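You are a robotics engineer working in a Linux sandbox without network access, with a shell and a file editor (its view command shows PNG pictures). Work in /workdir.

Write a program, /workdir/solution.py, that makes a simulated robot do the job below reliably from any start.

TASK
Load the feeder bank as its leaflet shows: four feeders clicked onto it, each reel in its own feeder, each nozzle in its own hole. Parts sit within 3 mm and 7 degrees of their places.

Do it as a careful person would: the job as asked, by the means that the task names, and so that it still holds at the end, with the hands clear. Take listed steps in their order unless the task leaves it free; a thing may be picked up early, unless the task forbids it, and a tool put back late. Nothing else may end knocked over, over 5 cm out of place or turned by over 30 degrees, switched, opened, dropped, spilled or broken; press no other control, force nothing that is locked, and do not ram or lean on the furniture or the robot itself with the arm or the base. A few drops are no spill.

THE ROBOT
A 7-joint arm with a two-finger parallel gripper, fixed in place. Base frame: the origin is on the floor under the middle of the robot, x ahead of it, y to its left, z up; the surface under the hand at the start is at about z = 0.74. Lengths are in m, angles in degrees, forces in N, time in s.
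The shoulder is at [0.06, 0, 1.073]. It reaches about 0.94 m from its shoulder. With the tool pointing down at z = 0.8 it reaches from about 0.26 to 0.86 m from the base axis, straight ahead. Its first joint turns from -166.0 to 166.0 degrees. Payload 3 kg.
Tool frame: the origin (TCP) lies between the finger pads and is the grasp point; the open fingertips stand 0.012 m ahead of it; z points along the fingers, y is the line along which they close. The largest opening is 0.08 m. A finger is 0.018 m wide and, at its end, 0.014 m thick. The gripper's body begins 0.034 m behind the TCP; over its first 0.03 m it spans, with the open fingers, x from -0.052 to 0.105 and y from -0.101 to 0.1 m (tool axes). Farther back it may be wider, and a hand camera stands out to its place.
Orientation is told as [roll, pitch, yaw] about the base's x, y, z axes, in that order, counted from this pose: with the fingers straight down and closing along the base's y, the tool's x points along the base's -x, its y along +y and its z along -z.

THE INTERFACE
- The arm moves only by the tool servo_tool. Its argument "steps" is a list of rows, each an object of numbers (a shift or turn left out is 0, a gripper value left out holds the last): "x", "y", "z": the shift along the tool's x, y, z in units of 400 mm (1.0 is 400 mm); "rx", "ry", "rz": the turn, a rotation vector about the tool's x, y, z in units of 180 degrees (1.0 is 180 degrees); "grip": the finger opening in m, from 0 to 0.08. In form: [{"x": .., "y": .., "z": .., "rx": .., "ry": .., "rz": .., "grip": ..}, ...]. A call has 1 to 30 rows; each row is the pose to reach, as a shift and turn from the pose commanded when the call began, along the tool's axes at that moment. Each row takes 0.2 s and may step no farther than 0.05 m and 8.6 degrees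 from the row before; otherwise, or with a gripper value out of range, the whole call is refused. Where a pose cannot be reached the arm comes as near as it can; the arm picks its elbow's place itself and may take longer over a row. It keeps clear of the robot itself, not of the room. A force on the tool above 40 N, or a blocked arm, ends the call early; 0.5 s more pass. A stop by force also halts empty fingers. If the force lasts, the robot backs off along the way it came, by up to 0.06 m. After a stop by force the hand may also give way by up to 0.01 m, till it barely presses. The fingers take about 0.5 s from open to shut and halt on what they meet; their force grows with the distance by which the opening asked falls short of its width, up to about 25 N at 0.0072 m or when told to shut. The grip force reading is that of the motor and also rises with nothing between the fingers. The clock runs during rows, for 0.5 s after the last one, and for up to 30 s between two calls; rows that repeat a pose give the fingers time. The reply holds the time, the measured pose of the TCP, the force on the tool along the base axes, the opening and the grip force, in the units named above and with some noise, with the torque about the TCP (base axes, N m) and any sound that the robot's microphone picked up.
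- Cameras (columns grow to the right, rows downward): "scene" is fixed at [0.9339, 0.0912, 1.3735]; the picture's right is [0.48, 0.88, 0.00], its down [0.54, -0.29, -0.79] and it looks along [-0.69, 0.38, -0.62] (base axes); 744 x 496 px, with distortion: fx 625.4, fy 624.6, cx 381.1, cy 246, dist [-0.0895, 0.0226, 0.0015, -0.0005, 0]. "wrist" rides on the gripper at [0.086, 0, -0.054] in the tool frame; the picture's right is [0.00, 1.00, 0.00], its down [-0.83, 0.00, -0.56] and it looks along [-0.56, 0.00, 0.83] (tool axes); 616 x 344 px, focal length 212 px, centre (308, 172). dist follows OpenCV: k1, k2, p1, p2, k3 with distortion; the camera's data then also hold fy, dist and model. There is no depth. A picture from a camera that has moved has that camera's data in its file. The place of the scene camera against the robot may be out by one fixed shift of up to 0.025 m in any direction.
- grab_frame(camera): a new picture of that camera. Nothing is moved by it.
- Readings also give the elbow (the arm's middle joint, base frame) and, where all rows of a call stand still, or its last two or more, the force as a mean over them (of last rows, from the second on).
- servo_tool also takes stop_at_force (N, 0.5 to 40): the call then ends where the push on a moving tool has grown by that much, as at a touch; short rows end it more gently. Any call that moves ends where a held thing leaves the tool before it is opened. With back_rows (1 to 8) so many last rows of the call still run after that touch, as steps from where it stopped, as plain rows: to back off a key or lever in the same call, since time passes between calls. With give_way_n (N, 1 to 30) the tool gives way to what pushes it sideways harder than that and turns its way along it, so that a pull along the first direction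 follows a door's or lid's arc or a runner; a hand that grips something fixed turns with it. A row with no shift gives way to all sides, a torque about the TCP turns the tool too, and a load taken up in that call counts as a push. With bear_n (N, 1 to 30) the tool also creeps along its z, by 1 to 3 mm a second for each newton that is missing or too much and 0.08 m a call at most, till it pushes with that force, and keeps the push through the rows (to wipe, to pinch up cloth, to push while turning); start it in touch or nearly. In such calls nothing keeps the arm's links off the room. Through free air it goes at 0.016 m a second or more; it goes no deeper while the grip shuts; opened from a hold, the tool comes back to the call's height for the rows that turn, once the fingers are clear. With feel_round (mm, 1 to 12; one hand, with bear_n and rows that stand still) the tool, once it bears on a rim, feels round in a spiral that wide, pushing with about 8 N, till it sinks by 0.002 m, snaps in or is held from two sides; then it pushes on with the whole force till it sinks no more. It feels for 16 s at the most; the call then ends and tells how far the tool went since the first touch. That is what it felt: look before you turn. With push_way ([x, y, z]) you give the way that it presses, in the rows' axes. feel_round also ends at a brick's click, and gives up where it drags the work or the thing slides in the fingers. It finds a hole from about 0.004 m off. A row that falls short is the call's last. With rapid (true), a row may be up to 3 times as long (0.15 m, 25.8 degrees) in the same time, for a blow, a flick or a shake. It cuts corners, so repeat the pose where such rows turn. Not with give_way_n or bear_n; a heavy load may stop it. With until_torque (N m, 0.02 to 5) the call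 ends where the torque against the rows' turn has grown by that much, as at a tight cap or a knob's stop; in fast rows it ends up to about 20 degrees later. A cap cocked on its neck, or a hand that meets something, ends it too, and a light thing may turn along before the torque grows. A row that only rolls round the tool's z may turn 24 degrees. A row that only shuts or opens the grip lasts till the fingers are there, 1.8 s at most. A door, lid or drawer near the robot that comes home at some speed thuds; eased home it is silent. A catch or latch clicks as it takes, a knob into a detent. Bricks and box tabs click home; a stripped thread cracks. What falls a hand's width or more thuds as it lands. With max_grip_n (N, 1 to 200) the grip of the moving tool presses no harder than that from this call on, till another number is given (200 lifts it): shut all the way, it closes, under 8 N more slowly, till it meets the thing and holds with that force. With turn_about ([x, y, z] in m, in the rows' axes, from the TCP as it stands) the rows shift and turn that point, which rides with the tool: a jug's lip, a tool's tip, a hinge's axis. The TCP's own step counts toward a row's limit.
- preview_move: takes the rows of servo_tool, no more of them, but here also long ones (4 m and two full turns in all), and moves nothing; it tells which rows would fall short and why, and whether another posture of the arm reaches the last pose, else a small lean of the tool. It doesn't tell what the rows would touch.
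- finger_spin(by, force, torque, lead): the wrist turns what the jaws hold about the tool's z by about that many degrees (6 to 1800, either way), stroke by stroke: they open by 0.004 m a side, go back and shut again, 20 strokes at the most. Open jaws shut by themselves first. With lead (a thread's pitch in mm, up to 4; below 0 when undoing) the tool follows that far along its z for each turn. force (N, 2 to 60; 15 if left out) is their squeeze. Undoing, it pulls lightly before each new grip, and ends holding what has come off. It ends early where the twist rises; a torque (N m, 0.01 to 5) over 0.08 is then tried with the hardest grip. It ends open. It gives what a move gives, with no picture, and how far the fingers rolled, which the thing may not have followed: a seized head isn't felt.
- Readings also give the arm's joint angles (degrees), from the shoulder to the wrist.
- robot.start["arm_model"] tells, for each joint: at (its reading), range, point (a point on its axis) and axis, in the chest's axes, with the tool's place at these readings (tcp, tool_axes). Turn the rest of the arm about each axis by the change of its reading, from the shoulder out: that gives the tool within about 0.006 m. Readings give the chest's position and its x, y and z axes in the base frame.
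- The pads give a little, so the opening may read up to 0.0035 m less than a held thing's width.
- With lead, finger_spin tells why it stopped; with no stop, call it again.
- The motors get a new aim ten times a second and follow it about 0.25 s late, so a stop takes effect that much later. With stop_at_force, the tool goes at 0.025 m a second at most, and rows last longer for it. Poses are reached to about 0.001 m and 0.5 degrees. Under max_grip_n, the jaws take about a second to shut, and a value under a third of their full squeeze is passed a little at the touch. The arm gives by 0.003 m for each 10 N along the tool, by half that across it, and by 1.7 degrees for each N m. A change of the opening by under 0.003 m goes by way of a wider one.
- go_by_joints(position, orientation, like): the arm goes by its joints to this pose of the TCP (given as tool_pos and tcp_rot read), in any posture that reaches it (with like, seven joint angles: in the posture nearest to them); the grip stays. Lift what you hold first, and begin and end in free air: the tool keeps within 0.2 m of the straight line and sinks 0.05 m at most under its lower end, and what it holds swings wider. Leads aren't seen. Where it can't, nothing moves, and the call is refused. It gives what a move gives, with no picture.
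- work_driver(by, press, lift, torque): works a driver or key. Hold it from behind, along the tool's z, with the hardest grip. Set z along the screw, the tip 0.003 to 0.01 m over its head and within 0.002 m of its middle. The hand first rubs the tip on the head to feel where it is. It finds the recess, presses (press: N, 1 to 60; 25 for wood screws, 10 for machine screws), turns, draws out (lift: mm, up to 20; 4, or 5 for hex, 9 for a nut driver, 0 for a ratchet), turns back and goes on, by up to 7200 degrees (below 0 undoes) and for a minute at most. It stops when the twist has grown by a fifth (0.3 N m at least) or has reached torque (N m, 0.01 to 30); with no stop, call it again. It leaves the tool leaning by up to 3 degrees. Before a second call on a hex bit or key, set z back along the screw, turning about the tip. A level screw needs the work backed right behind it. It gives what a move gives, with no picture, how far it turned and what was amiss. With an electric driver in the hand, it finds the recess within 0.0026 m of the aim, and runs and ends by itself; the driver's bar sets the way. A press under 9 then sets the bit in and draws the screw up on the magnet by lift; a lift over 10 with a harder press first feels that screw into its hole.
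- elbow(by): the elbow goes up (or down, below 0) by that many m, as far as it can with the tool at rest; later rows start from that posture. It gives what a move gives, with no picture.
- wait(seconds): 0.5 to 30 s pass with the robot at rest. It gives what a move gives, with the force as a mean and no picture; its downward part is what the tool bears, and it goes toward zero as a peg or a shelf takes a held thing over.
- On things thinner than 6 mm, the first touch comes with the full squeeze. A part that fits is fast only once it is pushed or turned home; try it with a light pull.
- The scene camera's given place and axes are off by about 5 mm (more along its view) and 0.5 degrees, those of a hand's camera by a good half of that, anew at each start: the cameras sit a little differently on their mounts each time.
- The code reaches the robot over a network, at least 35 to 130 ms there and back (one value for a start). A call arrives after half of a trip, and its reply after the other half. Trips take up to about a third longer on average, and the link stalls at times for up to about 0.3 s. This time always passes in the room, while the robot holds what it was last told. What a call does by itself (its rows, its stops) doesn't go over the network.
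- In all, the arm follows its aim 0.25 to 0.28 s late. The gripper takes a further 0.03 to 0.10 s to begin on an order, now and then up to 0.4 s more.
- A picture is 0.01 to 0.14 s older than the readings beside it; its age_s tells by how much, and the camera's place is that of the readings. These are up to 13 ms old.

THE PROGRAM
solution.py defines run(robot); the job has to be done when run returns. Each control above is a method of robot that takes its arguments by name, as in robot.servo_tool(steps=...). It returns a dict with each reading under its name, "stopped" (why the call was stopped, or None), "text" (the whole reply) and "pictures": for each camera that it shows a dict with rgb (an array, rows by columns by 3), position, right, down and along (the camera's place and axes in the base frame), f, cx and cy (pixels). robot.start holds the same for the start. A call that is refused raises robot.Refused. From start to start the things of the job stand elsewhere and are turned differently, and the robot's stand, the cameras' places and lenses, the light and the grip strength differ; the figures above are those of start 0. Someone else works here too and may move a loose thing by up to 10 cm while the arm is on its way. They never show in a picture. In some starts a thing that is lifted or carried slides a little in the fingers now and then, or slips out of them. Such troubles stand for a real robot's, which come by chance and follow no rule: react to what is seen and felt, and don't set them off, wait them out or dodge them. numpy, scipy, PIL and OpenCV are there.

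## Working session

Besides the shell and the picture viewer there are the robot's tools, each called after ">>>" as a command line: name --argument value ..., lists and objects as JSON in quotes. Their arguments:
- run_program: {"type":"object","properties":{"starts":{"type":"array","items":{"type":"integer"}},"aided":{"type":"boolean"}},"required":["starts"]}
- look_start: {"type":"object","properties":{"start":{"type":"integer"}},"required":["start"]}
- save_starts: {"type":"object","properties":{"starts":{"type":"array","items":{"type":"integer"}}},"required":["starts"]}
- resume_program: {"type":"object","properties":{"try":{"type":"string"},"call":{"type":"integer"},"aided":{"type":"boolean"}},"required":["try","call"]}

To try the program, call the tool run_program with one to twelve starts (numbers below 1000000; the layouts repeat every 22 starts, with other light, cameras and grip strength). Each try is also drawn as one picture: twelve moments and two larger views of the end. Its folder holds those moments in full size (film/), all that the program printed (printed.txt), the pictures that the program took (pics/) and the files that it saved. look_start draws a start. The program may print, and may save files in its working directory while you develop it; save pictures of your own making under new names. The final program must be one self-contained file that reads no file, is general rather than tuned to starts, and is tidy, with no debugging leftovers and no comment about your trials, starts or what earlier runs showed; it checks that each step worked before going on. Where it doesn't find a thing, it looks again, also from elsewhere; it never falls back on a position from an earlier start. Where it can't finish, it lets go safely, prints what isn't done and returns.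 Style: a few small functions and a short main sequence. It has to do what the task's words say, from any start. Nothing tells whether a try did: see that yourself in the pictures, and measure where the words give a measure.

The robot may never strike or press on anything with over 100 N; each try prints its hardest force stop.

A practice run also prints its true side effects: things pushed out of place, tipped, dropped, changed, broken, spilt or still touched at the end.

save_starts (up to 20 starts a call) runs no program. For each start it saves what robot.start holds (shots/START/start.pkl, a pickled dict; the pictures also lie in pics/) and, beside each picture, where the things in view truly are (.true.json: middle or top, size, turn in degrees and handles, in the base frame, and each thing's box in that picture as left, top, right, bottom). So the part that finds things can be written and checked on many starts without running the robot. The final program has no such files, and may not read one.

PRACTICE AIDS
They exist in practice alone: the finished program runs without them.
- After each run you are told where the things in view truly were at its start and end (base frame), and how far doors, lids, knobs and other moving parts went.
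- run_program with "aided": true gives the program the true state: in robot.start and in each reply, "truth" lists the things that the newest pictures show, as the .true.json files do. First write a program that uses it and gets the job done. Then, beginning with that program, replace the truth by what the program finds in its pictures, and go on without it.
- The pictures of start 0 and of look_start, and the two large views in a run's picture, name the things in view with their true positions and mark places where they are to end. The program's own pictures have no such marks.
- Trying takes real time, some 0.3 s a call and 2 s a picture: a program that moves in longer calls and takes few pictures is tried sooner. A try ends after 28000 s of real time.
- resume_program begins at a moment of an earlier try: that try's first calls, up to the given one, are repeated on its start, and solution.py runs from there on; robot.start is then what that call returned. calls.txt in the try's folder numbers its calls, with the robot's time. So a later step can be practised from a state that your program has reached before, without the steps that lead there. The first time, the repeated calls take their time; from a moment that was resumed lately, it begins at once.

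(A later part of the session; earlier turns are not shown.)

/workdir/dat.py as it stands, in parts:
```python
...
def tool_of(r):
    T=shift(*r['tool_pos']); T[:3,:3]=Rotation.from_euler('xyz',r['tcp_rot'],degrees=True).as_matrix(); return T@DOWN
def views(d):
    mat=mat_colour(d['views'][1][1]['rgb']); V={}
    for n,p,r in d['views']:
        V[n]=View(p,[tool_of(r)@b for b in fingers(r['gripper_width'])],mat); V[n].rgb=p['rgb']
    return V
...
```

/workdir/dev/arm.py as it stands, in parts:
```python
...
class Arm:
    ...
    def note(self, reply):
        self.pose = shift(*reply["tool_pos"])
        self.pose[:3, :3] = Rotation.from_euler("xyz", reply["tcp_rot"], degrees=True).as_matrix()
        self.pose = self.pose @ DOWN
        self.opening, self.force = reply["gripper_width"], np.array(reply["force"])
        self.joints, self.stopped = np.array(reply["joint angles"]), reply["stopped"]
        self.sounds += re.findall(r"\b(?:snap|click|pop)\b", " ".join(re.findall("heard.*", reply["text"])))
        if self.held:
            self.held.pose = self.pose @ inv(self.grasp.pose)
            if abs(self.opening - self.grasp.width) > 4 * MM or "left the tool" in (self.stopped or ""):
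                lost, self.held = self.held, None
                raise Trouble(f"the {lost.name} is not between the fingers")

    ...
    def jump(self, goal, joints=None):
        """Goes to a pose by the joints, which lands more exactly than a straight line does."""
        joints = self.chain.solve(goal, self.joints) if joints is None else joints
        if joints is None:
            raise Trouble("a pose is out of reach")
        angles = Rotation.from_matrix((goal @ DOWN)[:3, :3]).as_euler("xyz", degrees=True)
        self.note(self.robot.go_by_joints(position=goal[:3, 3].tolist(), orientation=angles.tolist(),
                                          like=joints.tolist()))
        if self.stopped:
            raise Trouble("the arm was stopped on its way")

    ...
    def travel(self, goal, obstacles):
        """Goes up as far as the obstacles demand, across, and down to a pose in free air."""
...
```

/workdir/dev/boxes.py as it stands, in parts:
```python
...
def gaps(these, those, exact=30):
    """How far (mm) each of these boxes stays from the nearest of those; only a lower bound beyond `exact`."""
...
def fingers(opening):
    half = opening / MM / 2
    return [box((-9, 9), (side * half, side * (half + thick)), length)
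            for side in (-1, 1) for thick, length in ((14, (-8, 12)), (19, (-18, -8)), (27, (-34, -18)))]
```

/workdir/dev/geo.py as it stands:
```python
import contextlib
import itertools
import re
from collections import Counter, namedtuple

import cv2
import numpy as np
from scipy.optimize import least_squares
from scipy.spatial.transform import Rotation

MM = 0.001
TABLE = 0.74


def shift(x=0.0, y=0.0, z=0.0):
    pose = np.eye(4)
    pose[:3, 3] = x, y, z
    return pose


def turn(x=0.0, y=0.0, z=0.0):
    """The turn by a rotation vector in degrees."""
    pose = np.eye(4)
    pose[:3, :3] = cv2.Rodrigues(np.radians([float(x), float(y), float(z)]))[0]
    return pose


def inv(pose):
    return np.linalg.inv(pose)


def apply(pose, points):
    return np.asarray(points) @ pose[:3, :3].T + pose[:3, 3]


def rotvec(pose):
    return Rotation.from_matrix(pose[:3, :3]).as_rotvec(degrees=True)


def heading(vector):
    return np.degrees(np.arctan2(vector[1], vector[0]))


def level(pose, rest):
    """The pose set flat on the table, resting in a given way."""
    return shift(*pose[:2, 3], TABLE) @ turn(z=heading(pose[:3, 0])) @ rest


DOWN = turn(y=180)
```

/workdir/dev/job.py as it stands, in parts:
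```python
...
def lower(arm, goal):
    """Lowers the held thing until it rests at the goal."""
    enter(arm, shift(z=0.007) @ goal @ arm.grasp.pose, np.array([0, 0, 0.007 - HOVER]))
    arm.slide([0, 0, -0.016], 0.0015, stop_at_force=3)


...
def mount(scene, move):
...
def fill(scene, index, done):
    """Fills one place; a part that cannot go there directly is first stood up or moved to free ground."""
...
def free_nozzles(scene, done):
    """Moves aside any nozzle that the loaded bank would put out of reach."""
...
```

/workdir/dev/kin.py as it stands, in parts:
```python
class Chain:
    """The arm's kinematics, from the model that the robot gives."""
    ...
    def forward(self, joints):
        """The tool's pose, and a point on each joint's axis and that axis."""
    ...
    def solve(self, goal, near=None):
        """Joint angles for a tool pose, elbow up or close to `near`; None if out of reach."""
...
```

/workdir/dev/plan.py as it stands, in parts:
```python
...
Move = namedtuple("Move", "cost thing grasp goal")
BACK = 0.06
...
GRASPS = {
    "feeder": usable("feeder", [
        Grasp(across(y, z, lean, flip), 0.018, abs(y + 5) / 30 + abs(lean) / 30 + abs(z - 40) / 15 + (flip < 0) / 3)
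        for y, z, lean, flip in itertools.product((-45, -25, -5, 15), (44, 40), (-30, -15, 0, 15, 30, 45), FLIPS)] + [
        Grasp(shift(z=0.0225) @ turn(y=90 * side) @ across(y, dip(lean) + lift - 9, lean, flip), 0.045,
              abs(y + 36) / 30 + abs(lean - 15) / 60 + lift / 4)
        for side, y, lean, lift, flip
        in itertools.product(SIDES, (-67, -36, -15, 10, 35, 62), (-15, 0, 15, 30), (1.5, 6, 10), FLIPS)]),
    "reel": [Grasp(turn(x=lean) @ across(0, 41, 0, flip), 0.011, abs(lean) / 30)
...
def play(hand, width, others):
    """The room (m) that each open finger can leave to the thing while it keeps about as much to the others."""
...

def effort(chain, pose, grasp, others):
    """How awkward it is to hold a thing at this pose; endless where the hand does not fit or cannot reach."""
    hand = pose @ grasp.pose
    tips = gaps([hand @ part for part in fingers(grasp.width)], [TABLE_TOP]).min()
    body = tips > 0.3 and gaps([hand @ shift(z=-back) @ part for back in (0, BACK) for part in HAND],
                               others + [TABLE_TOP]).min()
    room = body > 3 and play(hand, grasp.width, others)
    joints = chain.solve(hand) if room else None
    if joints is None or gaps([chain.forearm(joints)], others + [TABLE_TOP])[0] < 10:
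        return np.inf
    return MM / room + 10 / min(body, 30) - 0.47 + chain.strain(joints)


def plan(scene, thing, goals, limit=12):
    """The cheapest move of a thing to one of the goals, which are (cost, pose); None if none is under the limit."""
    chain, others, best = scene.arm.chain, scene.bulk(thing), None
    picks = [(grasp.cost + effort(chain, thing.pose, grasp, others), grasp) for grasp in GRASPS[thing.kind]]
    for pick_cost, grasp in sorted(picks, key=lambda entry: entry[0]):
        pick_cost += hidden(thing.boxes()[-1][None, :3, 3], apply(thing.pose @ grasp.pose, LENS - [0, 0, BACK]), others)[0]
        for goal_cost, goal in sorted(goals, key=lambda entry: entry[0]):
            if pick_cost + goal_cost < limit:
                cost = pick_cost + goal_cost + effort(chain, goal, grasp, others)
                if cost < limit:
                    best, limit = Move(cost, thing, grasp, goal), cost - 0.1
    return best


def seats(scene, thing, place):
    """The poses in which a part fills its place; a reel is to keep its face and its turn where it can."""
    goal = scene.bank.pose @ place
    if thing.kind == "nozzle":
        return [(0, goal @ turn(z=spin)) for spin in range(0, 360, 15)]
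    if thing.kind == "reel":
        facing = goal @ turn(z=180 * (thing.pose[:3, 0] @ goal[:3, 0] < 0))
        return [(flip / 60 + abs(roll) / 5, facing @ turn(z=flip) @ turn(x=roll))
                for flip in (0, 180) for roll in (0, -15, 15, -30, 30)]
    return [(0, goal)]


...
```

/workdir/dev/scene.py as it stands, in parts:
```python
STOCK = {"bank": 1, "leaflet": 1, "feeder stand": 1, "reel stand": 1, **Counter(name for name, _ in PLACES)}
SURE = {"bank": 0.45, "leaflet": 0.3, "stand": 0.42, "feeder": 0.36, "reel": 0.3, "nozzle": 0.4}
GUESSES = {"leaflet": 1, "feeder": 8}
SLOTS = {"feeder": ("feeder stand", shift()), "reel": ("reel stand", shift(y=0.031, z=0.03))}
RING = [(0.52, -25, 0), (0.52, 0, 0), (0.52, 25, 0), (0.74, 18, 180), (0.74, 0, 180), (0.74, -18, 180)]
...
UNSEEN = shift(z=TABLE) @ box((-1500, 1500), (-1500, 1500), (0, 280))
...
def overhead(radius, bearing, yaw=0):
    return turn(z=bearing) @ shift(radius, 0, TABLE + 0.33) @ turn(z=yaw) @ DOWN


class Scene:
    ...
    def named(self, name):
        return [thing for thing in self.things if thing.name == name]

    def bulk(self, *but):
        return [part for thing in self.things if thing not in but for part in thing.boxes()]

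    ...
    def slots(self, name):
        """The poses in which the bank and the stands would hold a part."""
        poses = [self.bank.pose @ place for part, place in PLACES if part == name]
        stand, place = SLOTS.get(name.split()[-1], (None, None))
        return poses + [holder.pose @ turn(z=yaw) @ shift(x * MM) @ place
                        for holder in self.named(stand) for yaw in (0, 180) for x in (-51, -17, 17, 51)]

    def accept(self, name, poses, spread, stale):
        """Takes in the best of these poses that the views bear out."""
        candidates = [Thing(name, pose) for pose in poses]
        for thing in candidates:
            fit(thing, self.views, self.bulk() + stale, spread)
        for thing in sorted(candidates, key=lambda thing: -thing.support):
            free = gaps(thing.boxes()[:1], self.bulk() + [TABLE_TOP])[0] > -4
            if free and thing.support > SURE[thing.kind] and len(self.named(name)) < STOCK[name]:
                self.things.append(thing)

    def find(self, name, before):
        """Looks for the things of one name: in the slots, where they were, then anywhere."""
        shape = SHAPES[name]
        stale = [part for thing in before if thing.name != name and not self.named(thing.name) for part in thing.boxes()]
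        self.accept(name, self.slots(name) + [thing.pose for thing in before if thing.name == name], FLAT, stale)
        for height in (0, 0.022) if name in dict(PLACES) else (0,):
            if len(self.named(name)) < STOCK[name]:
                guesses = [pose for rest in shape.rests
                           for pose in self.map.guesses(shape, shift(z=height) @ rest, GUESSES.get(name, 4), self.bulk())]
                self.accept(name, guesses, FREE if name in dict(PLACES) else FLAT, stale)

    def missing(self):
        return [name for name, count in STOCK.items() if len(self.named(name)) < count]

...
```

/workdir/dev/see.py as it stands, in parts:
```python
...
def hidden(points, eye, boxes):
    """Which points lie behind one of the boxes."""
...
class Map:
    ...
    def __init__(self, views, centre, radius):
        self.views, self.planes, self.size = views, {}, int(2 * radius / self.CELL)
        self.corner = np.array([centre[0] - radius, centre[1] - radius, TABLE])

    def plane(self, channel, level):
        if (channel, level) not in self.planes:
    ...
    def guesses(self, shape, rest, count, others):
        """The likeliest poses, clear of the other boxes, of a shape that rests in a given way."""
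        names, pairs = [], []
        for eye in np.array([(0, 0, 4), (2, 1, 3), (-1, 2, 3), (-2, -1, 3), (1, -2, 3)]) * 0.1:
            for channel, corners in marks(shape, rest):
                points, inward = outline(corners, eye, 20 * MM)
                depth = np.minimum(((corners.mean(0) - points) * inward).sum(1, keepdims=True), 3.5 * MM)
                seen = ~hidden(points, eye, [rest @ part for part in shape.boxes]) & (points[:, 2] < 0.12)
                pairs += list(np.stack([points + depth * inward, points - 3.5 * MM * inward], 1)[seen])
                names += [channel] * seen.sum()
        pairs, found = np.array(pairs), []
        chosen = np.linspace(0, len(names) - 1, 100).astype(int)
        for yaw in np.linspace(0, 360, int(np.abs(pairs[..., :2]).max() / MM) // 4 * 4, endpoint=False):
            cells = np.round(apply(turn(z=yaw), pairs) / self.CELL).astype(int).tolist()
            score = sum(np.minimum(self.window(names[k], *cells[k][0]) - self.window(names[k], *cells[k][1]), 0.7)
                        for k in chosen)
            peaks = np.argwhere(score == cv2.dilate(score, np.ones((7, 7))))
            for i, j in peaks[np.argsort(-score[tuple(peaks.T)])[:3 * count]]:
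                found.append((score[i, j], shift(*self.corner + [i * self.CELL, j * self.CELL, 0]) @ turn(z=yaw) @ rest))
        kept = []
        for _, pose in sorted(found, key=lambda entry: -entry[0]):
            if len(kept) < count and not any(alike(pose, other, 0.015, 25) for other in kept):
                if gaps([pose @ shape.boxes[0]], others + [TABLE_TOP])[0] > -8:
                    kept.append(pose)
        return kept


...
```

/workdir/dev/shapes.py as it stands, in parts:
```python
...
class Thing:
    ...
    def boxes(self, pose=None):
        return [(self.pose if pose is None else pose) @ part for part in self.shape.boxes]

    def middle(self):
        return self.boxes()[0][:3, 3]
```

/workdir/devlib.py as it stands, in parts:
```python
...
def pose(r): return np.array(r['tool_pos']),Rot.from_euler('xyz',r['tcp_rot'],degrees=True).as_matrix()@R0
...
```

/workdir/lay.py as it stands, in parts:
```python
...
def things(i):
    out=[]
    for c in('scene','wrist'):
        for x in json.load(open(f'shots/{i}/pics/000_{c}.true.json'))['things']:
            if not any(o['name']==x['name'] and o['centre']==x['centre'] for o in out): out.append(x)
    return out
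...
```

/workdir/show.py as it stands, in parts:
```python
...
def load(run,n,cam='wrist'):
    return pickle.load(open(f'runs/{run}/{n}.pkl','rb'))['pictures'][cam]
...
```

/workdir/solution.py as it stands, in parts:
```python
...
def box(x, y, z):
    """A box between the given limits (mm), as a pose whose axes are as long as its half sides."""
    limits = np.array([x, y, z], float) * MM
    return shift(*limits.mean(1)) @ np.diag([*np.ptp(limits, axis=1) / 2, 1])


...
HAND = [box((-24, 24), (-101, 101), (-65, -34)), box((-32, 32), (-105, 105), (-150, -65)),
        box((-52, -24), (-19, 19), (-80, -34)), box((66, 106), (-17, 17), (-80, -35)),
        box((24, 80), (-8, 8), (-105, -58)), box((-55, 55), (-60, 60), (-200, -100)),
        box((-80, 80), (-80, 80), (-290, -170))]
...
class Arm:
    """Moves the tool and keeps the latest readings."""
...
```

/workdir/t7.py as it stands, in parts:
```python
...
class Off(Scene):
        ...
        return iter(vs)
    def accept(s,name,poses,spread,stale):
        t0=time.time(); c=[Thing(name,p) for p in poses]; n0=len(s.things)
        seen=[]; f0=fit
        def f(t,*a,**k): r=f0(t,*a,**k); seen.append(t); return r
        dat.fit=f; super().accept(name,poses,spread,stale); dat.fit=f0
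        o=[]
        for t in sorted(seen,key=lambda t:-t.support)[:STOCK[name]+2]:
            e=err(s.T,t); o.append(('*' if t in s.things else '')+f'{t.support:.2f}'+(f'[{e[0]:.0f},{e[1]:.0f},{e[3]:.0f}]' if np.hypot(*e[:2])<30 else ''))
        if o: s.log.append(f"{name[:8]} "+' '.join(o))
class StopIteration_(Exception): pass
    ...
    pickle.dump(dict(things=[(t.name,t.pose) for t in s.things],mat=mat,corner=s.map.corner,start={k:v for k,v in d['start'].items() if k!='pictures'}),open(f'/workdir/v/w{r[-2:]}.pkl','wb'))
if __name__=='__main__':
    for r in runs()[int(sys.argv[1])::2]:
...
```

```bash
cd /workdir; python3 - <<'EOF'
s=open('dev/scene.py').read()
s=s.replace('GUESSES = {"leaflet": 1, "feeder": 8}\n','').replace("GUESSES.get(name, 4)",'1 if name == "leaflet" else 4')
open('dev/scene.py','w').write(s)
s=open('dev/see.py').read()
s=s.replace("            peaks = np.argwhere(score == cv2.dilate(score, np.ones((7, 7))))","            peaks = np.argwhere((score == cv2.dilate(score, np.ones((7, 7)))) & self.reachable)")
s=s.replace('''        self.corner = np.array([centre[0] - radius, centre[1] - radius, TABLE])
''','''        self.corner = np.array([centre[0] - radius, centre[1] - radius, TABLE])
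        self.reachable = np.hypot(*np.indices((self.size,) * 2) * self.CELL + self.corner[:2, None, None]) < 1.0
''')
open('dev/see.py','w').write(s)
EOF
sed -i "s/\[:STOCK\[name\]+2\]/[:STOCK[name]+(2 if name=='feeder' else 1)]/; s/        if o: s.log/        if o and name[-4:]!='reel' and (name[-6:]!='nozzle' or len(poses)>1): s.log/" t7.py
export OMP_NUM_THREADS=1; python3 t7.py 0 > /tmp/a 2>&1 & python3 t7.py 1 > /tmp/b 2>&1; wait; cat /tmp/a /tmp/b
```

```text
start22 28s  [] 
    leaflet *0.66[1,3,0] | bank *0.93 | feeder s *0.56[-0,0,0] 0.56[-0,0,0] | reel sta *0.61[0,-0,-1] 0.61[0,-0,-1] | feeder *0.51[0,-0,-0] *0.49[1,1,-0] *0.49[1,-0,-0] *0.49[1,0,-0] 0.34[1,1,-2] 0.33[1,1,-2] | green no *0.73[-0,-0,7] 0.71[-0,-0,-39] | orange n *0.85[0,0,58] 0.85[0,0,-32]
start24 37s  [] 
    leaflet *0.63[1,2,0] | bank *0.86 | feeder s *0.55[0,-0,-0] 0.55[0,-0,-0] | reel sta *0.58[1,-1,-0] 0.58[1,-1,-0] | feeder *0.46[1,-2,-1] *0.45[1,-2,-1] *0.39[1,-2,-1] 0.32[0,-1,-1] 0.27[1,-1,2] 0.26[1,1,-1] | feeder *0.79[-19,3,-7] 0.49 0.46[-18,5,-8] 0.46[-18,5,-8] 0.46 0.45[26,-1,-7] | green no *0.66[-1,-1,-19] 0.66[-0,-1,-63] | orange n *0.78[1,1,-61] 0.77[1,1,-16]
start29 50s  [] 
    leaflet *0.72[-0,-0,-0] | bank *0.94 | feeder s *0.58[-1,-1,0] 0.58[-1,-1,0] | reel sta *0.61[-0,-1,-0] 0.61[-0,-1,-0] | feeder *0.54[0,-1,-0] *0.53[1,-2,-1] *0.51[1,-2,-0] 0.35[1,0,-3] 0.33[1,-0,-1] 0.30[1,-1,-1] | feeder *0.70[-18,4,-13] 0.70[-18,4,-13] 0.44 0.41 0.40 0.39 | green no *0.79[1,-1,-53] 0.79[0,-1,-10] | orange n *0.86[-1,1,-14] 0.86[-1,1,75]
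start31 45s  [] 
    leaflet *0.55[2,5,0] | bank *0.95 | feeder s *0.55[0,1,-0] 0.55[0,1,-0] | reel sta *0.64[2,0,0] 0.64[2,0,0] | feeder *0.53[1,-0,-0] *0.49[1,0,-0] *0.49[1,-0,-0] 0.32[1,-0,1] 0.32[1,1,-3] 0.31[1,4,1] | feeder *0.71[-2,20,-89] 0.48 0.40 0.36 0.35 0.31 | green no *0.84[-2,-1,16] 0.84[-2,-1,-74] | orange n *0.84[1,-1,32] 0.84[1,-1,31]
start38 50s  [] 
    leaflet *0.64[2,3,1] | bank *0.92 | feeder s *0.53[1,1,-0] 0.53[1,1,-0] | reel sta *0.59[1,1,0] 0.59[1,1,0] | feeder *0.48[1,-0,-1] *0.44[2,0,-1] *0.41[2,-0,-1] 0.33[1,2,-2] 0.29[2,0,-1] 0.28[2,3,-1] | feeder *0.79[-21,2,-6] 0.55[-20,5,-7] 0.55[-20,5,-7] 0.49[24,-1,-7] 0.45 0.43 | green no *0.78[-1,0,80] 0.78[-1,-0,34] | orange n *0.82[0,1,53] 0.82[0,1,-37]
start42 44s  [] 
    leaflet *0.65[1,3,1] | bank *0.96 | feeder s *0.60[-1,0,-0] 0.60[-1,0,-0] | reel sta *0.63[-1,1,0] 0.63[-1,1,0] | feeder *0.51[0,-0,-1] *0.47[0,-1,-1] *0.46[0,-1,-1] 0.36[0,2,-2] 0.31[0,2,-4] 0.31[0,2,1] | feeder *0.74[10,17,63] 0.50[8,18,64] 0.50[8,18,64] 0.42 0.40 0.38 | green no *0.73[1,0,-41] 0.72[1,0,3] | orange n *0.83[-0,-1,5] 0.83[-0,-1,-85]
start23 37s  [] 
    leaflet *0.63[2,2,0] | bank *0.93 | feeder s *0.58[-0,-0,0] 0.58[-0,-0,0] | reel sta *0.63[0,0,0] 0.63[0,0,0] | feeder *0.52[1,-1,-0] *0.49[1,-1,-0] 0.33[0,-1,-1] 0.28[1,1,2] 0.14[25,4,4] 0.12[28,7,5] | feeder *0.81[-19,3,-7] *0.81[-20,3,-7] 0.51 0.47[25,-0,-7] 0.46[30,-0,-1] 0.46 | green no *0.75[-1,-0,78] 0.74[-1,-1,33] | orange n *0.88[-0,-1,78] 0.88[-0,-1,-12]
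start27 37s  [] 
    leaflet *0.66[1,0,1] | bank *0.85 | feeder s *0.58[-0,-1,0] 0.58[-0,-1,0] | reel sta *0.57[0,-0,1] 0.57[0,-0,1] | feeder *0.48[1,-2,-0] *0.44[1,-1,-0] *0.43[0,-1,-0] 0.31[-1,1,2] 0.31[0,-0,2] 0.30[1,-1,0] | feeder *0.65[12,16,53] 0.44 0.37 0.31 0.30 0.28 | green no *0.77[0,1,61] 0.77[0,1,-29] | orange n *0.47[-2,-1,-4] 0.47[-2,-1,86]
start30 55s  [] 
    leaflet *0.64[1,2,0] | bank *0.95 | feeder s *0.60[-0,-1,-0] 0.60[-0,-1,-0] | reel sta *0.70[-2,-1,0] 0.69[-2,-1,0] | feeder *0.57[0,-2,-0] *0.55[0,-2,-0] *0.52[0,-2,-0] 0.37[-0,0,-3] 0.36[0,-0,0] 0.34[0,-0,-2] | feeder *0.72[-20,1,-4] 0.44 0.42 0.41[-24,-2,-2] 0.40 0.37 | green no *0.74[0,-2,-73] 0.74[0,-2,17] | orange n *0.86[-0,-0,83] 0.86[-1,-0,38]
start33 48s  [] 
    leaflet *0.67[2,3,0] | bank *0.96 | feeder s *0.58[1,-1,0] 0.58[1,-1,0] | reel sta *0.61[1,-1,0] 0.61[1,-1,0] | feeder *0.54[1,-2,-0] *0.51[1,-2,-0] *0.49[1,-2,-0] 0.37[1,-1,-1] 0.34[1,2,2] 0.31[2,0,-1] | feeder *0.78[-1,-20,85] 0.52[1,24,85] 0.51[-3,-20,85] 0.48 0.45 0.45 | green no *0.78[-1,-1,-44] 0.78[-1,-1,46] | orange n *0.87[-1,1,-78] 0.86[-1,1,-33]
start40 47s  [] 
    leaflet *0.79[1,1,-0] | bank *0.86 | feeder s *0.53[1,-0,0] 0.53[1,-0,0] | reel sta *0.55[0,-0,-0] 0.55[0,-0,-0] | feeder *0.45[1,-2,-1] *0.44[2,-2,-1] *0.43[2,-2,-1] 0.29[2,3,-2] 0.29[2,3,-2] 0.28[2,1,-3] | feeder *0.68[20,-2,-6] 0.57 0.39 0.38[-30,0,1] 0.37 0.35 | green no *0.71[-1,1,-5] 0.70[-1,0,-48] | orange n *0.75[-0,-1,-90] 0.75[-0,-1,0]
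start43 39s  [] 
    leaflet *0.63[2,3,1] | bank *0.92 | feeder s *0.55[1,-1,0] 0.55[1,-1,0] | reel sta *0.54[2,-1,-0] 0.54[2,-1,-0] | feeder *0.49[2,-1,-0] *0.45[2,-1,-0] *0.44[2,-1,-0] 0.31[1,-0,1] 0.30[2,2,-0] 0.30[2,1,-2] | feeder *0.79[-20,0,-6] 0.57[24,-4,-7] 0.50[-18,15,-6] 0.49[25,-2,-6] 0.49[-19,3,-7] 0.49[-19,3,-7] | green no *0.67[2,-1,-75] 0.66[2,-1,60] | orange n *0.82[0,2,12] 0.82[0,2,12]
```

```bash
cd /workdir; python3 - <<'EOF'
s=open('dev/scene.py').read()
a=s.index("    def accept"); b=s.index("    def missing")
s=s[:a]+'''    def accept(self, name, poses, spread, stale, doubt=1.0):
        """Takes in the best of these poses that the views bear out."""
        candidates = [Thing(name, pose) for pose in poses]
        for thing in candidates:
            fit(thing, self.views, self.bulk() + stale, spread)
        for thing in sorted(candidates, key=lambda thing: -thing.support):
            free = gaps(thing.boxes()[:1], self.bulk() + [TABLE_TOP])[0] > -4
            if free and thing.support > doubt * SURE[thing.kind] and name in self.missing():
                self.things.append(thing)

    def find(self, name, before):
        """Looks for the things of one name: in the slots, then where they were, on the table and on the bank."""
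        shape, part = SHAPES[name], name in dict(PLACES)
        stale = [bulk for thing in before if thing.name != name and not self.named(thing.name) for bulk in thing.boxes()]
        self.accept(name, self.slots(name), FLAT, stale, 0.65)
        for height in (0, 0.022) if part else (0,):
            if name in self.missing():
                poses = [thing.pose for thing in before if thing.name == name]
                for rest in shape.rests:
                    poses += self.map.guesses(shape, shift(z=height) @ rest, 1 if name == "leaflet" else 4, self.bulk())
                self.accept(name, poses, FREE if part else FLAT, stale)

'''+s[b:]
s=s.replace('SURE = {"bank": 0.45, "leaflet": 0.3, "stand": 0.42, "feeder": 0.36, "reel": 0.3, "nozzle": 0.4}','SURE = {"bank": 0.45, "leaflet": 0.35, "stand": 0.44, "feeder": 0.5, "reel": 0.42, "nozzle": 0.42}')
open('dev/scene.py','w').write(s)
EOF
sed -i 's/def accept(s,name,poses,spread,stale)/def accept(s,name,poses,spread,stale,*a)/; s/super().accept(name,poses,spread,stale)/super().accept(name,poses,spread,stale,*a)/' t7.py
cat > t9.py <<'EOF'
# kinematic dry run on stored worlds
from dat import *
import dat
class Fake:
    Refused=KeyError
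    def __init__(s,start): s.start=start; s.T=tool_of(start); s.q=start['joint angles']; s.w=.08; s.n=0; s.heard=''; s.width=0; s.top=0
    def rep(s):
        s.n+=1; h,s.heard=s.heard,''
        return {'tool_pos':s.T[:3,3],'tcp_rot':Rotation.from_matrix((s.T@DOWN)[:3,:3]).as_euler('xyz',degrees=True),'gripper_width':s.w,'force':[0,0,0],'joint angles':s.q,'stopped':None,'text':h}
    def go_by_joints(s,position,orientation,like): s.T=tool_of({'tool_pos':position,'tcp_rot':orientation}); s.q=like; s.top=max(s.top,position[2]); return s.rep()
    def servo_tool(s,steps,**k):
        r=steps[-1]
        if 'grip' in r: s.w=r['grip'] or s.width
        if 'bear_n' in k: s.T=shift(z=-.013)@s.T; s.heard='heard: snap'
        elif 'stop_at_force' in k: s.T=shift(z=-.007)@s.T
        else: s.T=s.T@shift(*[.4*r.get(a,0) for a in 'xyz'])
        return s.rep()
class M:
    CELL=Map.CELL
    def window(s,*a): return s.mat
class Off(Scene):
    def snap(s): return None
    def confirm(s,t,v,slack=0): return t.pose
dat.regard=lambda *a:None
def desc(m):
    g=m.grasp.pose; H=m.thing.pose@g; G=m.goal@g
    return f"{m.thing.name[:3]}{m.thing.kind[0]} c{m.cost:.1f} w{m.grasp.width*1000:.0f} g{np.round(g[:3,3]*1000).astype(int).tolist()} lean{np.degrees(np.arccos(min(1,-H[2,2]))):.0f}/{np.degrees(np.arccos(min(1,-G[2,2]))):.0f}".replace(', ',',')
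def dry(f,verbose=False):
    w=pickle.load(open(f,'rb')); R=Fake(w['start']); s=Off(Arm(R)); s.things=[Thing(*t) for t in w['things']]; s.bank=s.named('bank')[0]
    s.map=M(); s.map.mat=w['mat']; s.map.corner=w['corner']; log=[]; t0=[time.time()]; T0=time.time()
    def wrap(f0,tag):
        def f(scene,m):
            R.width=m.grasp.width; dt=time.time()-t0[0]; R.top=0; d=desc(m)
            try: f0(scene,m)
            finally:
                if verbose or tag or m.cost>2.5 or dt>5: log.append(tag+d+f' {dt:.0f}s h{R.top:.2f}')
                t0[0]=time.time()
        return f
    dat.mount=wrap(mount,''); dat.set_aside=wrap(set_aside,'ASIDE ')
    done=set()
    try:
        s.arm.travel(overhead(.6,heading(s.bank.middle())),[UNSEEN])
        free_nozzles(s,done)
        for i in range(10): fill(s,i,done); done.add(i)
    except Trouble as e: log.append(f'TROUBLE {e}')
    print(f[-6:-4],f'{time.time()-T0:.0f}s {R.n} calls',*log,sep='\n    ',flush=True)
if __name__=='__main__':
    for f in sorted(glob.glob('v/w??.pkl'))[int(sys.argv[1])::2]:
        if len(sys.argv)<3 or f[-6:-4] in sys.argv[2:]: dry(f,len(sys.argv)>2)
EOF
export OMP_NUM_THREADS=1; timeout 550 python3 t9.py 0 > /tmp/a 2>&1 & timeout 550 python3 t9.py 1 > /tmp/b 2>&1; wait; cat /tmp/a /tmp/b
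```

```text
22
    82s 392 calls
    ASIDE oran c2.4 w8 g[0,0,32] lean1/0 23s h0.84
    feef c1.9 w18 g[0,-5,40] lean0/0 11s h0.90
    feef c2.3 w18 g[0,-5,40] lean0/0 9s h0.90
    feef c1.4 w18 g[0,-5,40] lean0/0 8s h0.90
    feef c4.0 w18 g[0,-45,44] lean0/0 5s h0.94
    oran c0.7 w8 g[0,0,32] lean0/0 7s h0.87
24
    205s 516 calls
    ASIDE gren c2.9 w8 g[0,0,32] lean1/0 22s h0.95
    ASIDE feef c4.3 w45 g[-7,-36,22] lean30/60 95s h0.94
    feef c2.6 w18 g[0,-25,40] lean60/30 8s h0.96
    feef c1.8 w18 g[0,-5,40] lean0/0 12s h0.90
    feef c4.5 w18 g[0,-45,40] lean0/0 7s h0.90
    feef c1.8 w18 g[0,-5,40] lean0/0 6s h0.90
    yelr c4.2 w11 g[0,-29,29] lean45/45 0s h0.99
    ASIDE oran c3.9 w8 g[3,0,34] lean20/20 15s h0.87
    oran c1.8 w8 g[0,0,32] lean0/0 11s h0.90
29
    48s 49 calls
    ASIDE feef c4.0 w45 g[-11,-36,22] lean15/75 46s h1.02
    TROUBLE a pose is out of reach
job:38: UserWarning: Gimbal lock detected. Setting third angle to zero since it is not possible to uniquely determine all angles.
arm:40: UserWarning: Gimbal lock detected. Setting third angle to zero since it is not possible to uniquely determine all angles.
arm:102: UserWarning: Gimbal lock detected. Setting third angle to zero since it is not possible to uniquely determine all angles.
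job:72: UserWarning: Gimbal lock detected. Setting third angle to zero since it is not possible to uniquely determine all angles.
job:47: UserWarning: Gimbal lock detected. Setting third angle to zero since it is not possible to uniquely determine all angles.
job:8: UserWarning: Gimbal lock detected. Setting third angle to zero since it is not possible to uniquely determine all angles.
arm:58: UserWarning: Gimbal lock detected. Setting third angle to zero since it is not possible to uniquely determine all angles.
arm:73: UserWarning: Gimbal lock detected. Setting third angle to zero since it is not possible to uniquely determine all angles.
job:66: UserWarning: Gimbal lock detected. Setting third angle to zero since it is not possible to uniquely determine all angles.
job:67: UserWarning: Gimbal lock detected. Setting third angle to zero since it is not possible to uniquely determine all angles.
arm:99: UserWarning: Gimbal lock detected. Setting third angle to zero since it is not possible to uniquely determine all angles.
31
    75s 408 calls
    ASIDE feef c7.9 w45 g[-9,-67,22] lean3/90 20s h0.96
    feef c1.0 w18 g[0,-5,40] lean75/15 8s h1.06
    feef c2.5 w18 g[0,-5,40] lean0/0 9s h0.90
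    feef c2.8 w18 g[0,-5,40] lean0/0 6s h0.90
38
    91s 419 calls
    ASIDE feef c3.6 w45 g[-6,-36,22] lean15/75 34s h0.94
    feef c0.8 w18 g[0,-5,40] lean75/15 8s h0.99
    feef c2.3 w18 g[0,-5,40] lean0/0 9s h0.90
    feef c1.4 w18 g[0,-5,40] lean0/0 7s h0.90
    feef c3.0 w18 g[0,-45,40] lean0/0 4s h0.90
    oran c0.7 w8 g[0,0,32] lean1/0 8s h0.88
42
    37s 54 calls
    ASIDE feef c6.8 w45 g[12,-67,22] lean29/60 21s h0.98
    feef c0.9 w18 g[0,-5,40] lean75/15 13s h1.02
    TROUBLE a pose is out of reach
23
    41s 44 calls
    ASIDE feef c4.2 w45 g[-6,-36,22] lean15/75 39s h0.98
    TROUBLE a pose is out of reach
arm:102: UserWarning: Gimbal lock detected. Setting third angle to zero since it is not possible to uniquely determine all angles.
arm:40: UserWarning: Gimbal lock detected. Setting third angle to zero since it is not possible to uniquely determine all angles.
job:20: UserWarning: Gimbal lock detected. Setting third angle to zero since it is not possible to uniquely determine all angles.
job:8: UserWarning: Gimbal lock detected. Setting third angle to zero since it is not possible to uniquely determine all angles.
arm:73: UserWarning: Gimbal lock detected. Setting third angle to zero since it is not possible to uniquely determine all angles.
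arm:58: UserWarning: Gimbal lock detected. Setting third angle to zero since it is not possible to uniquely determine all angles.
arm:99: UserWarning: Gimbal lock detected. Setting third angle to zero since it is not possible to uniquely determine all angles.
27
    152s 412 calls
    ASIDE feef c4.9 w45 g[-11,-36,22] lean16/75 68s h0.90
    feef c0.8 w18 g[0,-5,40] lean90/0 12s h0.97
    feef c2.6 w18 g[0,-5,40] lean0/0 14s h0.90
    feef c2.3 w18 g[0,-5,40] lean0/0 8s h0.90
    feef c4.4 w18 g[0,15,44] lean15/15 5s h0.90
    gren c0.7 w8 g[0,0,31] lean1/0 11s h0.87
    oran c4.4 w8 g[-3,-5,34] lean39/40 5s h0.90
job:38: UserWarning: Gimbal lock detected. Setting third angle to zero since it is not possible to uniquely determine all angles.
job:72: UserWarning: Gimbal lock detected. Setting third angle to zero since it is not possible to uniquely determine all angles.
job:47: UserWarning: Gimbal lock detected. Setting third angle to zero since it is not possible to uniquely determine all angles.
job:66: UserWarning: Gimbal lock detected. Setting third angle to zero since it is not possible to uniquely determine all angles.
30
    35s 42 calls
    ASIDE feef c5.9 w45 g[-5,-67,22] lean1/90 33s h0.94
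    TROUBLE a pose is out of reach
33
    26s 42 calls
    ASIDE feef c4.0 w45 g[-6,-36,22] lean15/75 24s h1.01
    TROUBLE a pose is out of reach
40
    79s 132 calls
    ASIDE gren c2.7 w8 g[0,0,32] lean1/0 16s h0.98
    ASIDE feef c6.6 w45 g[-9,62,22] lean1/0 28s h0.91
    ASIDE feef c2.9 w45 g[-6,-36,22] lean15/75 29s h0.90
    TROUBLE a pose is out of reach
43
    32s 40 calls
    ASIDE feef c3.5 w45 g[-7,-36,22] lean30/60 31s h0.90
    TROUBLE a pose is out of reach
```

```bash
cd /workdir; cat > t10.py <<'EOF'
from t9 import *
import traceback
j0=Arm.jump
def j(s,goal,joints=None):
    try: j0(s,goal,joints)
    except Trouble:
        print('from',s.joints,s.pose[:3,3],'to',goal[:3,3],goal[:3,2],s.chain.solve(goal)); traceback.print_stack(limit=5); raise
Arm.jump=j
dry('v/w43.pkl')
w=pickle.load(open('v/w43.pkl','rb')); print(w['start']['arm_model']); c=Chain(w['start'])
t0=time.time()
for k in range(20): c.solve(overhead(.5+k*.01,k))
print((time.time()-t0)/20)
t0=time.time()
for k in range(200): c.forward(c.zero)
print((time.time()-t0)/200)
t0=time.time()
for k in range(200): rotvec(DOWN)
print((time.time()-t0)/200)
EOF
OMP_NUM_THREADS=1 python3 t10.py 2>&1 | tail -30
```

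```text
  File "/workdir/t9.py", line 34, in f
    try: f0(scene,m)
  File "job", line 74, in set_aside
  File "job", line 67, in release
  File "arm", line 49, in creep
    return np.r_[E[:3,3]*1000,(heading(E[:3,1])-90+90)%180-90]
  File "/workdir/t10.py", line 7, in j
    print('from',s.joints,s.pose[:3,3],'to',goal[:3,3],goal[:3,2],s.chain.solve(goal)); traceback.print_stack(limit=5); raise
from [  31.2    70.95    0.36   39.07    1.24  129.96 -178.27] [0.55 0.31 0.86] to [0.58 0.32 0.88] [-0.75 -0.43 -0.5 ] None
43
    49s 40 calls
    ASIDE feef c3.5 w45 g[-7,-36,22] lean30/60 48s h0.90
    TROUBLE a pose is out of reach
{'at': [23.73, -23.55, 1.02, 151.95, 0.52, 51.6, 24.36], 'range': [[-164.0, 164.0], [-99.0, 99.0], [-164.0, 164.0], [6.0, 174.0], [-164.0, 164.0], [-33.0, 179.0], [-209.0, 119.0]], 'point': [[0.06, 0.0, 0.0], [0.06, 0.0, 0.0], [-0.0556, -0.0508, 0.2897], [0.013, -0.019, 0.3226], [0.3336, 0.1268, 0.1488], [0.3336, 0.1268, 0.1488], [0.4138, 0.1631, 0.0417]], 'axis': [[0.0, 0.0, 1.0], [-0.4025, 0.9154, 0.0], [-0.3658, -0.1608, 0.9167], [-0.4174, 0.9087, -0.0071], [0.714, 0.3231, -0.6212], [-0.4123, 0.9111, 0.0], [-0.0001, 0.0, -1.0]], 'slides': [False, False, False, False, False, False, False], 'tcp': [0.4137, 0.1631, -0.0583], 'tool_axes': [[-1.0, 0.0003, 0.0001], [0.0003, 1.0, 0.0], [-0.0001, 0.0, -1.0]]}
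0.020095598697662354
0.0004882514476776123
0.00016183018684387207
```

```bash
cd /workdir; cp dev/kin.py /tmp/kin_old.py; cat > dev/kin.py <<'EOF'


class Chain:
    """The arm's kinematics, from the model that the robot gives."""

    def __init__(self, start):
        model = start["arm_model"]
        chest = shift(*start["chest position"])
        chest[:3, :3] = np.transpose(start["chest axes"])
        self.zero = np.array(model["at"])
        self.low, self.high = np.transpose(model["range"]) + [[3], [-3]]
        self.points = np.c_[apply(chest, model["point"]), np.ones(7)]
        self.axes = np.array(model["axis"]) @ chest[:3, :3].T
        self.axes /= np.linalg.norm(self.axes, axis=1, keepdims=True)
        self.twists = np.zeros((7, 4, 4))
        self.twists[:, :3, :3] = np.cross(np.eye(3), self.axes[:, None])
        self.twists[:, :3, 3] = np.cross(self.points[:, :3], self.axes)
        self.tool = chest @ shift(*model["tcp"])
        self.tool[:3, :3] = Rotation.from_matrix(chest[:3, :3] @ np.transpose(model["tool_axes"])).as_matrix()

    def forward(self, joints):
        """The tool's pose, and a point on each joint's axis and that axis."""
        angles = np.radians(joints - self.zero)[:, None, None]
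        steps = np.eye(4) + np.sin(angles) * self.twists + (1 - np.cos(angles)) * self.twists @ self.twists
        links = np.array(list(itertools.accumulate(steps, np.matmul)))[:, :3]
        return (np.r_[links[-1], [[0, 0, 0, 1]]] @ self.tool, (links @ self.points[..., None])[..., 0],
                (links[..., :3] @ self.axes[..., None])[..., 0])

    def solve(self, goal, near=None):
        """Joint angles for a tool pose, elbow up or close to `near`; None if out of reach."""
        bearing = heading(goal[:3, 3] - self.points[0, :3])
        roll = bearing - heading(goal[:3, 1]) + 90
        middle = (self.low[6] + self.high[6]) / 2
        joints = np.array([bearing, 20, 0, 115, 0, 50, (roll - middle + 180) % 360 - 180 + middle] if near is None else near)
        for _ in range(40):
            joints = np.clip(joints, self.low, self.high)
            pose, points, axes = self.forward(joints)
            error = np.r_[(goal - pose)[:3, 3] / MM, 3 * rotvec(goal @ inv(pose))]
            if np.abs(error).max() < 0.05:
                return joints
            ease = np.array([.3, 1, .2, 1, .4, 1, 1]) * np.clip(self.slack(joints) / 15, 0.1, 1)
            slope = np.r_[np.radians(np.cross(axes, pose[:3, 3] - points)).T / MM, 3 * axes.T] * ease
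            step = ease * (slope.T @ np.linalg.solve(slope @ slope.T + 0.01 * np.eye(6), error))
            joints = joints + step / max(1, np.abs(step).max() / 25)
        return None

    def slack(self, joints):
        return np.minimum(joints - self.low, self.high - joints)

    def forearm(self, joints):
        elbow, wrist = self.forward(joints)[1][[3, 5]]
        frame = shift(*elbow)
        frame[:3, :3] = np.linalg.svd([wrist - elbow])[2].T
        length = (wrist - elbow) @ frame[:3, 0] / MM
        return frame @ box((0, length + 60 * np.sign(length)), (-70, 70), (-70, 70))

    def strain(self, joints):
        """Grows as the joints near their limits and the elbow straightens."""
        return np.maximum(1 - self.slack(joints) / 15, 0).sum() + max(0, 55 - joints[3]) / 10 + abs(joints[2]) / 90
EOF
python3 - <<'EOF'
s=open('dev/geo.py').read()
s=s.replace("    return Rotation.from_matrix(pose[:3, :3]).as_rotvec(degrees=True)","    return np.degrees(cv2.Rodrigues(pose[:3, :3])[0][:, 0])").replace("from scipy.optimize import least_squares\n","")
open('dev/geo.py','w').write(s)
EOF
cat > t10.py <<'EOF'
from dat import *
from scipy.optimize import least_squares
New=Chain; exec(open('/tmp/kin_old.py').read())
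w=pickle.load(open('v/w43.pkl','rb')); a,b=New(w['start']),Chain(w['start']); rng=np.random.default_rng(0)
for L in (0,45,80):
    n=np.zeros(4); ts=np.zeros(2); d=[]
    for k in range(150):
        G=turn(z=rng.uniform(-40,60))@shift(rng.uniform(.33,.9),0,rng.uniform(.76,1.05))@turn(z=rng.uniform(0,360))@turn(y=L)@turn(z=rng.choice([0,180]))@DOWN
        t0=time.time(); p=a.solve(G); t1=time.time(); q=b.solve(G); ts+=[t1-t0,time.time()-t1]
        n[(p is None)*2+(q is None)]+=1
        if p is not None and q is not None: d.append(a.strain(p)-a.strain(q))
    print(L,'both,newonly,oldonly,none',n,ts/150*1000,np.percentile(d,[0,10,50,90,100]))
EOF
OMP_NUM_THREADS=1 python3 t10.py 2>&1 | tail -30
```

```text
0 both,newonly,oldonly,none [131.   0.   7.  12.] [ 3.09 25.58] [-0.22 -0.02 -0.    0.    0.03]
45 both,newonly,oldonly,none [113.   0.   8.  29.] [ 4.43 41.95] [-0.42 -0.24 -0.06  0.03  0.99]
80 both,newonly,oldonly,none [98.  0.  5. 47.] [ 6.31 38.69] [-2.06 -0.28 -0.08  0.01  0.27]
```

```bash
cd /workdir; python3 - <<'EOF'
s=open('dev/plan.py').read()
a=s.index("def effort"); b=s.index("def seats")
s=s[:a]+'''def effort(chain, pose, grasp, others):
    """How awkward it is to hold a thing at this pose; endless where the hand does not fit or cannot reach."""
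    hand, solid = pose @ grasp.pose, others + [TABLE_TOP]
    if gaps([hand @ part for part in fingers(grasp.width)], [TABLE_TOP]).min() < 0.3:
        return np.inf
    body = gaps([hand @ shift(z=-back) @ part for back in (0, BACK) for part in HAND], solid).min()
    room = body > 3 and play(hand, grasp.width, others)
    joints = chain.solve(hand) if room else None
    backed = chain.solve(shift(z=0.02) @ hand @ shift(z=-BACK), joints) if joints is not None else None
    if backed is None:
        return np.inf
    wrist = gaps([chain.forearm(joints)] + [hand @ part for part in HAND[-2:]], solid, 60).min()
    if wrist < 12:
        return np.inf
    return MM / room + 10 / min(body, 30) + 30 / min(wrist, 60) - 0.97 + max(chain.strain(joints), chain.strain(backed))


def plan(scene, thing, goals, limit=12):
    """The cheapest move of a thing to one of the goals, which are (cost, pose); None if none is under the limit."""
    chain, others, best = scene.arm.chain, scene.bulk(thing), None
    goals = sorted(goals, key=lambda goal: goal[0])
    for grasp in sorted(GRASPS[thing.kind], key=lambda grasp: grasp.cost):
        if not goals or grasp.cost + goals[0][0] > limit:
            break
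        eye = apply(thing.pose @ grasp.pose, LENS - [0, 0, BACK])
        pick_cost = grasp.cost + effort(chain, thing.pose, grasp, others) + hidden(thing.middle()[None], eye, others)[0]
        for goal_cost, goal in goals:
            if pick_cost + goal_cost < limit:
                cost = pick_cost + goal_cost + effort(chain, goal, grasp, others)
                if cost < limit:
                    best, limit = Move(cost, thing, grasp, goal), cost - 0.15
    return best


'''+s[b:]
s=s.replace("(-15, 0, 15, 30), (1.5","(-15, 5, 18, 30), (1.5").replace("abs(lean - 15) / 60","abs(lean - 25) / 60")
open('dev/plan.py','w').write(s)
s=open('dev/arm.py').read()
s=s.replace('''        angles = Rotation.from_matrix((goal @ DOWN)[:3, :3]).as_euler("xyz", degrees=True)
''','''        with warnings.catch_warnings(action="ignore"):
            angles = Rotation.from_matrix((goal @ DOWN)[:3, :3]).as_euler("xyz", degrees=True)
''')
open('dev/arm.py','w').write(s)
s=open('dev/geo.py').read()
s=s.replace("import re\n","import re\nimport warnings\n")
open('dev/geo.py','w').write(s)
EOF
python3 --version
export OMP_NUM_THREADS=1; timeout 550 python3 -W ignore t9.py 0 > /tmp/a 2>&1 & timeout 550 python3 -W ignore t9.py 1 > /tmp/b 2>&1; wait; cat /tmp/a /tmp/b
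```

```text
Python 3.13.15
22
    11s 394 calls
    ASIDE oran c2.7 w8 g[0,0,32] lean1/0 5s h0.84
    feef c3.2 w18 g[0,-45,40] lean0/0 1s h0.91
24
    27s 530 calls
    ASIDE gren c3.0 w8 g[0,0,32] lean1/0 4s h0.99
    ASIDE oran c7.2 w8 g[2,-2,34] lean20/20 7s h0.91
    ASIDE feef c5.5 w45 g[-7,-36,22] lean30/60 6s h0.93
    feef c2.6 w18 g[0,-25,40] lean60/30 1s h0.95
    feef c3.5 w18 g[0,-45,40] lean0/0 1s h0.90
    yelr c3.7 w11 g[0,-29,29] lean45/45 0s h0.99
    gren c5.8 w8 g[0,0,32] lean0/0 2s h0.96
    oran c4.5 w8 g[0,0,32] lean0/0 2s h0.96
29
    19s 428 calls
    ASIDE feef c4.4 w45 g[-10,-36,22] lean5/85 11s h1.02
31
    18s 449 calls
    ASIDE feef c10.9 w45 g[-14,62,22] lean8/5 8s h1.02
    ASIDE feef c8.5 w45 g[-7,10,22] lean18/72 5s h0.87
38
    13s 421 calls
    ASIDE feef c3.6 w45 g[-5,-36,22] lean5/85 8s h0.93
42
    16s 424 calls
    ASIDE feef c5.8 w45 g[12,-67,22] lean29/60 8s h1.02
23
    28s 499 calls
    ASIDE feef c4.0 w45 g[-7,-36,22] lean30/60 9s h0.99
    ASIDE feef c7.0 w45 g[-7,62,22] lean18/18 6s h0.88
    ASIDE feef c4.3 w45 g[-7,-36,22] lean30/60 5s h0.90
    feef c3.1 w18 g[0,15,44] lean15/15 1s h0.90
27
    34s 408 calls
    ASIDE feef c5.0 w45 g[-11,-36,22] lean19/72 23s h0.90
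    feef c3.3 w18 g[0,15,44] lean15/15 1s h0.90
    oran c4.5 w8 g[-3,-5,34] lean39/40 3s h0.90
30
    30s 450 calls
    feef c0.0 w18 g[0,-5,40] lean0/0 8s h0.86
    ASIDE feef c4.3 w45 g[-6,-67,22] lean16/15 4s h0.88
    ASIDE feef c3.1 w45 g[-7,-36,22] lean30/60 4s h0.90
    feef c2.5 w18 g[0,-45,40] lean90/0 1s h0.98
33
    11s 403 calls
    ASIDE feef c4.2 w45 g[-7,-36,22] lean30/60 5s h0.90
    feef c3.3 w18 g[0,15,44] lean15/15 1s h0.90
    gren c2.7 w8 g[2,-2,34] lean20/20 0s h0.94
40
    24s 512 calls
    ASIDE gren c2.7 w8 g[0,0,32] lean1/0 4s h0.98
    ASIDE feef c6.8 w45 g[-11,62,22] lean15/15 8s h0.94
    ASIDE feef c2.7 w45 g[-7,-36,22] lean18/72 4s h0.90
43
    12s 408 calls
    ASIDE feef c3.4 w45 g[-7,-36,22] lean30/60 5s h0.90
    feef c3.7 w18 g[0,-45,44] lean15/15 2s h0.90
    feef c3.4 w18 g[0,-45,44] lean15/15 1s h0.90
```

```bash
cd /workdir; df -h . | tail -1; ls runs/012_start0 runs/012_start0/pics | head -30; head -5 runs/012_start0/calls.txt; cat > dev/trace.py <<'EOF'


# ---- development tracing (not part of the final program)
import pickle, time, traceback, functools
_log = open("log.txt", "w"); _st = {"t": 0, "n": 0, "truth": [], "snaps": []}
def _L(*a): print(f"{_st['n']:4d} {_st['t']:6.1f}", *a, file=_log, flush=True)
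def _v(x, d=1): return "[" + " ".join(f"{v:.{d}f}" for v in np.ravel(x)) + "]"
def _p(P): return _v(P[:3, 3] * 1000) + f" yaw{heading(P[:3, 1]) - 90:.1f} up{_v(P[2, :3], 2)}"
def _true(thing):
    key = {"feeder": "tape feeder", "reel": "mini reel", "nozzle": "placer nozzle", "bank": "feeder bank"}.get(thing.kind, thing.name)
    c = apply(thing.pose, {"feeder": [0, 0, .019], "nozzle": [0, 0, .016], "bank": [0, 0, -.011]}.get(thing.kind, [0, 0, 0]))
    ts = [t for t in _st["truth"] if t["name"] == key]
    if not ts: return ""
    t = min(ts, key=lambda t: np.linalg.norm(t["centre"] - c))
    return f"TRUE{_v((t['centre'] - c) @ thing.pose[:3, :3] * 1000)} yaw{t['yaw']} tilt{t['tilt']}"
class _Spy:
    def __init__(s, r): s.r, s.start, s.Refused = r, r.start, r.Refused
    def __getattr__(s, name):
        def call(**k):
            _st["n"] += 1
            try: g = getattr(s.r, name)(**k)
            except s.Refused as e: _L("REFUSED", name, str(e)[:200]); raise
            _st["t"] = g.get("t", _st["t"])
            if name == "grab_frame":
                _st["truth"] = g.get("truth", []); _st["pic"] = g["pictures"]["wrist"]; return g
            heard = re.findall("heard.*", g["text"]); F = np.linalg.norm(g["force"])
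            off = np.abs(np.subtract(k["like"], g["joint angles"])).max() if "like" in k else 0
            if heard or g["stopped"] or F > 4.5 or "bear_n" in k or off > 12:
                _L("   .", name[:5], _v(np.array(g["tool_pos"]) * 1000), "F", _v(g["force"]), "w", g["gripper_width"], heard, (g["stopped"] or "")[:110], f"posture off {off:.0f}" if off > 12 else "")
            return g
        return call
def _wrap(owner, name, before=None, after=None):
    f = owner[name] if isinstance(owner, dict) else getattr(owner, name)
    def g(*a, **k):
        if before: before(*a, **k)
        try: r = f(*a, **k)
        except Trouble as e:
            if not hasattr(e, "told"): e.told = 1; _L("TROUBLE", name, e, [x.name for x in traceback.extract_tb(e.__traceback__) if x.name != "g"])
            raise
        if after: after(r, *a, **k)
        return r
    owner.__setitem__(name, g) if isinstance(owner, dict) else setattr(owner, name, g)
def _move(tag):
    def f(scene, m):
        g = m.grasp.pose; H = m.thing.pose @ g; G = m.goal @ g
        _L(tag, m.thing.name, f"cost {m.cost:.1f} w{m.grasp.width * 1000:.0f} g{_v(g[:3, 3] * 1000, 0)} lean {np.degrees(np.arccos(min(1, -H[2, 2]))):.0f}/{np.degrees(np.arccos(min(1, -G[2, 2]))):.0f} to", _v(m.goal[:3, 3] * 1000, 0), f"cpu{time.process_time():.0f}")
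    return f
_fit0 = fit
def fit(thing, views, *a, **k):
    P = thing.pose; r = _fit0(thing, views, *a, **k)
    if len(views) == 1:
        E = inv(P) @ thing.pose; _L("   fit", thing.name, "hand" if "frame" in k else "", f"{r:.2f}/{thing.in_view}", _v(E[:3, 3] * 1000), _v(rotvec(E)), _true(thing))
    return r
def _snapped(view, scene):
    _st["snaps"].append(dict(n=_st["n"], pic={k: v for k, v in _st["pic"].items() if k != "rgb"}, jpg=cv2.imencode(".png", _st["pic"]["rgb"])[1], hand=scene.arm.pose, opening=scene.arm.opening,
        things=[(t.name, t.pose) for t in scene.things], truth=_st["truth"], mat=scene.mat, mount=scene.mount))
def _surveyed(r, scene):
    _L("SURVEY", len(scene.views), "views; missing", scene.missing(), f"cpu{time.process_time():.0f}", *[f"{t.name[:3]}{t.kind[0]}:{t.support:.2f}" for t in scene.things])
    pickle.dump(dict(things=[(t.name, t.pose) for t in scene.things], mat=scene.map.window("mat", 0, 0, 0).copy(), corner=scene.map.corner,
        start={k: v for k, v in scene.arm.robot.start.items() if k != "pictures"}), open(f"world{_st['n']:04d}.pkl", "wb"))
_wrap(globals(), "mount", _move("MOUNT")); _wrap(globals(), "set_aside", _move("ASIDE")); _wrap(globals(), "fill"); _wrap(globals(), "free_nozzles")
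_wrap(globals(), "let_go", lambda s: _L("LET GO", s.arm.held and s.arm.held.name))
_wrap(Scene, "snap", None, _snapped); _wrap(Scene, "survey", None, _surveyed)
_wrap(Scene, "calibrate", None, lambda r, s: _L("mount", _v(s.mount[:3, 3] * 1000), _v(rotvec(s.mount), 2), "bank", _p(s.bank.pose), f"{s.bank.support:.2f}"))
_run = run
def run(robot):
    try: _run(_Spy(robot))
    finally: _L("END", f"cpu{time.process_time():.0f}"); pickle.dump(_st["snaps"], open("snaps.pkl", "wb"))
EOF
cat > build.sh <<'EOF'
cd /workdir/dev; cat geo.py boxes.py kin.py arm.py shapes.py see.py scene.py plan.py job.py $1 > ../solution.py; python3 -m py_compile ../solution.py
EOF
sh build.sh trace.py
```

```text
/dev/vda        252G  2.0G   80G   3% /
runs/012_start0:
calls.txt
film
film.png
log.txt
pics
pics.pkl
printed.txt
solution.py

runs/012_start0/pics:
000_scene.json
000_scene.png
000_wrist.json
000_wrist.png
014_wrist.json
014_wrist.png
020_wrist.json
020_wrist.png
035_wrist.json
035_wrist.png
041_wrist.json
041_wrist.png
055_wrist.json
055_wrist.png
061_wrist.json
061_wrist.png
076_wrist.json
076_wrist.png
082_wrist.json
1 3.0 s go_by_joints
2 4.5 s servo_tool
3 5.6 s go_by_joints
4 6.4 s go_by_joints
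5 7.2 s go_by_joints
```

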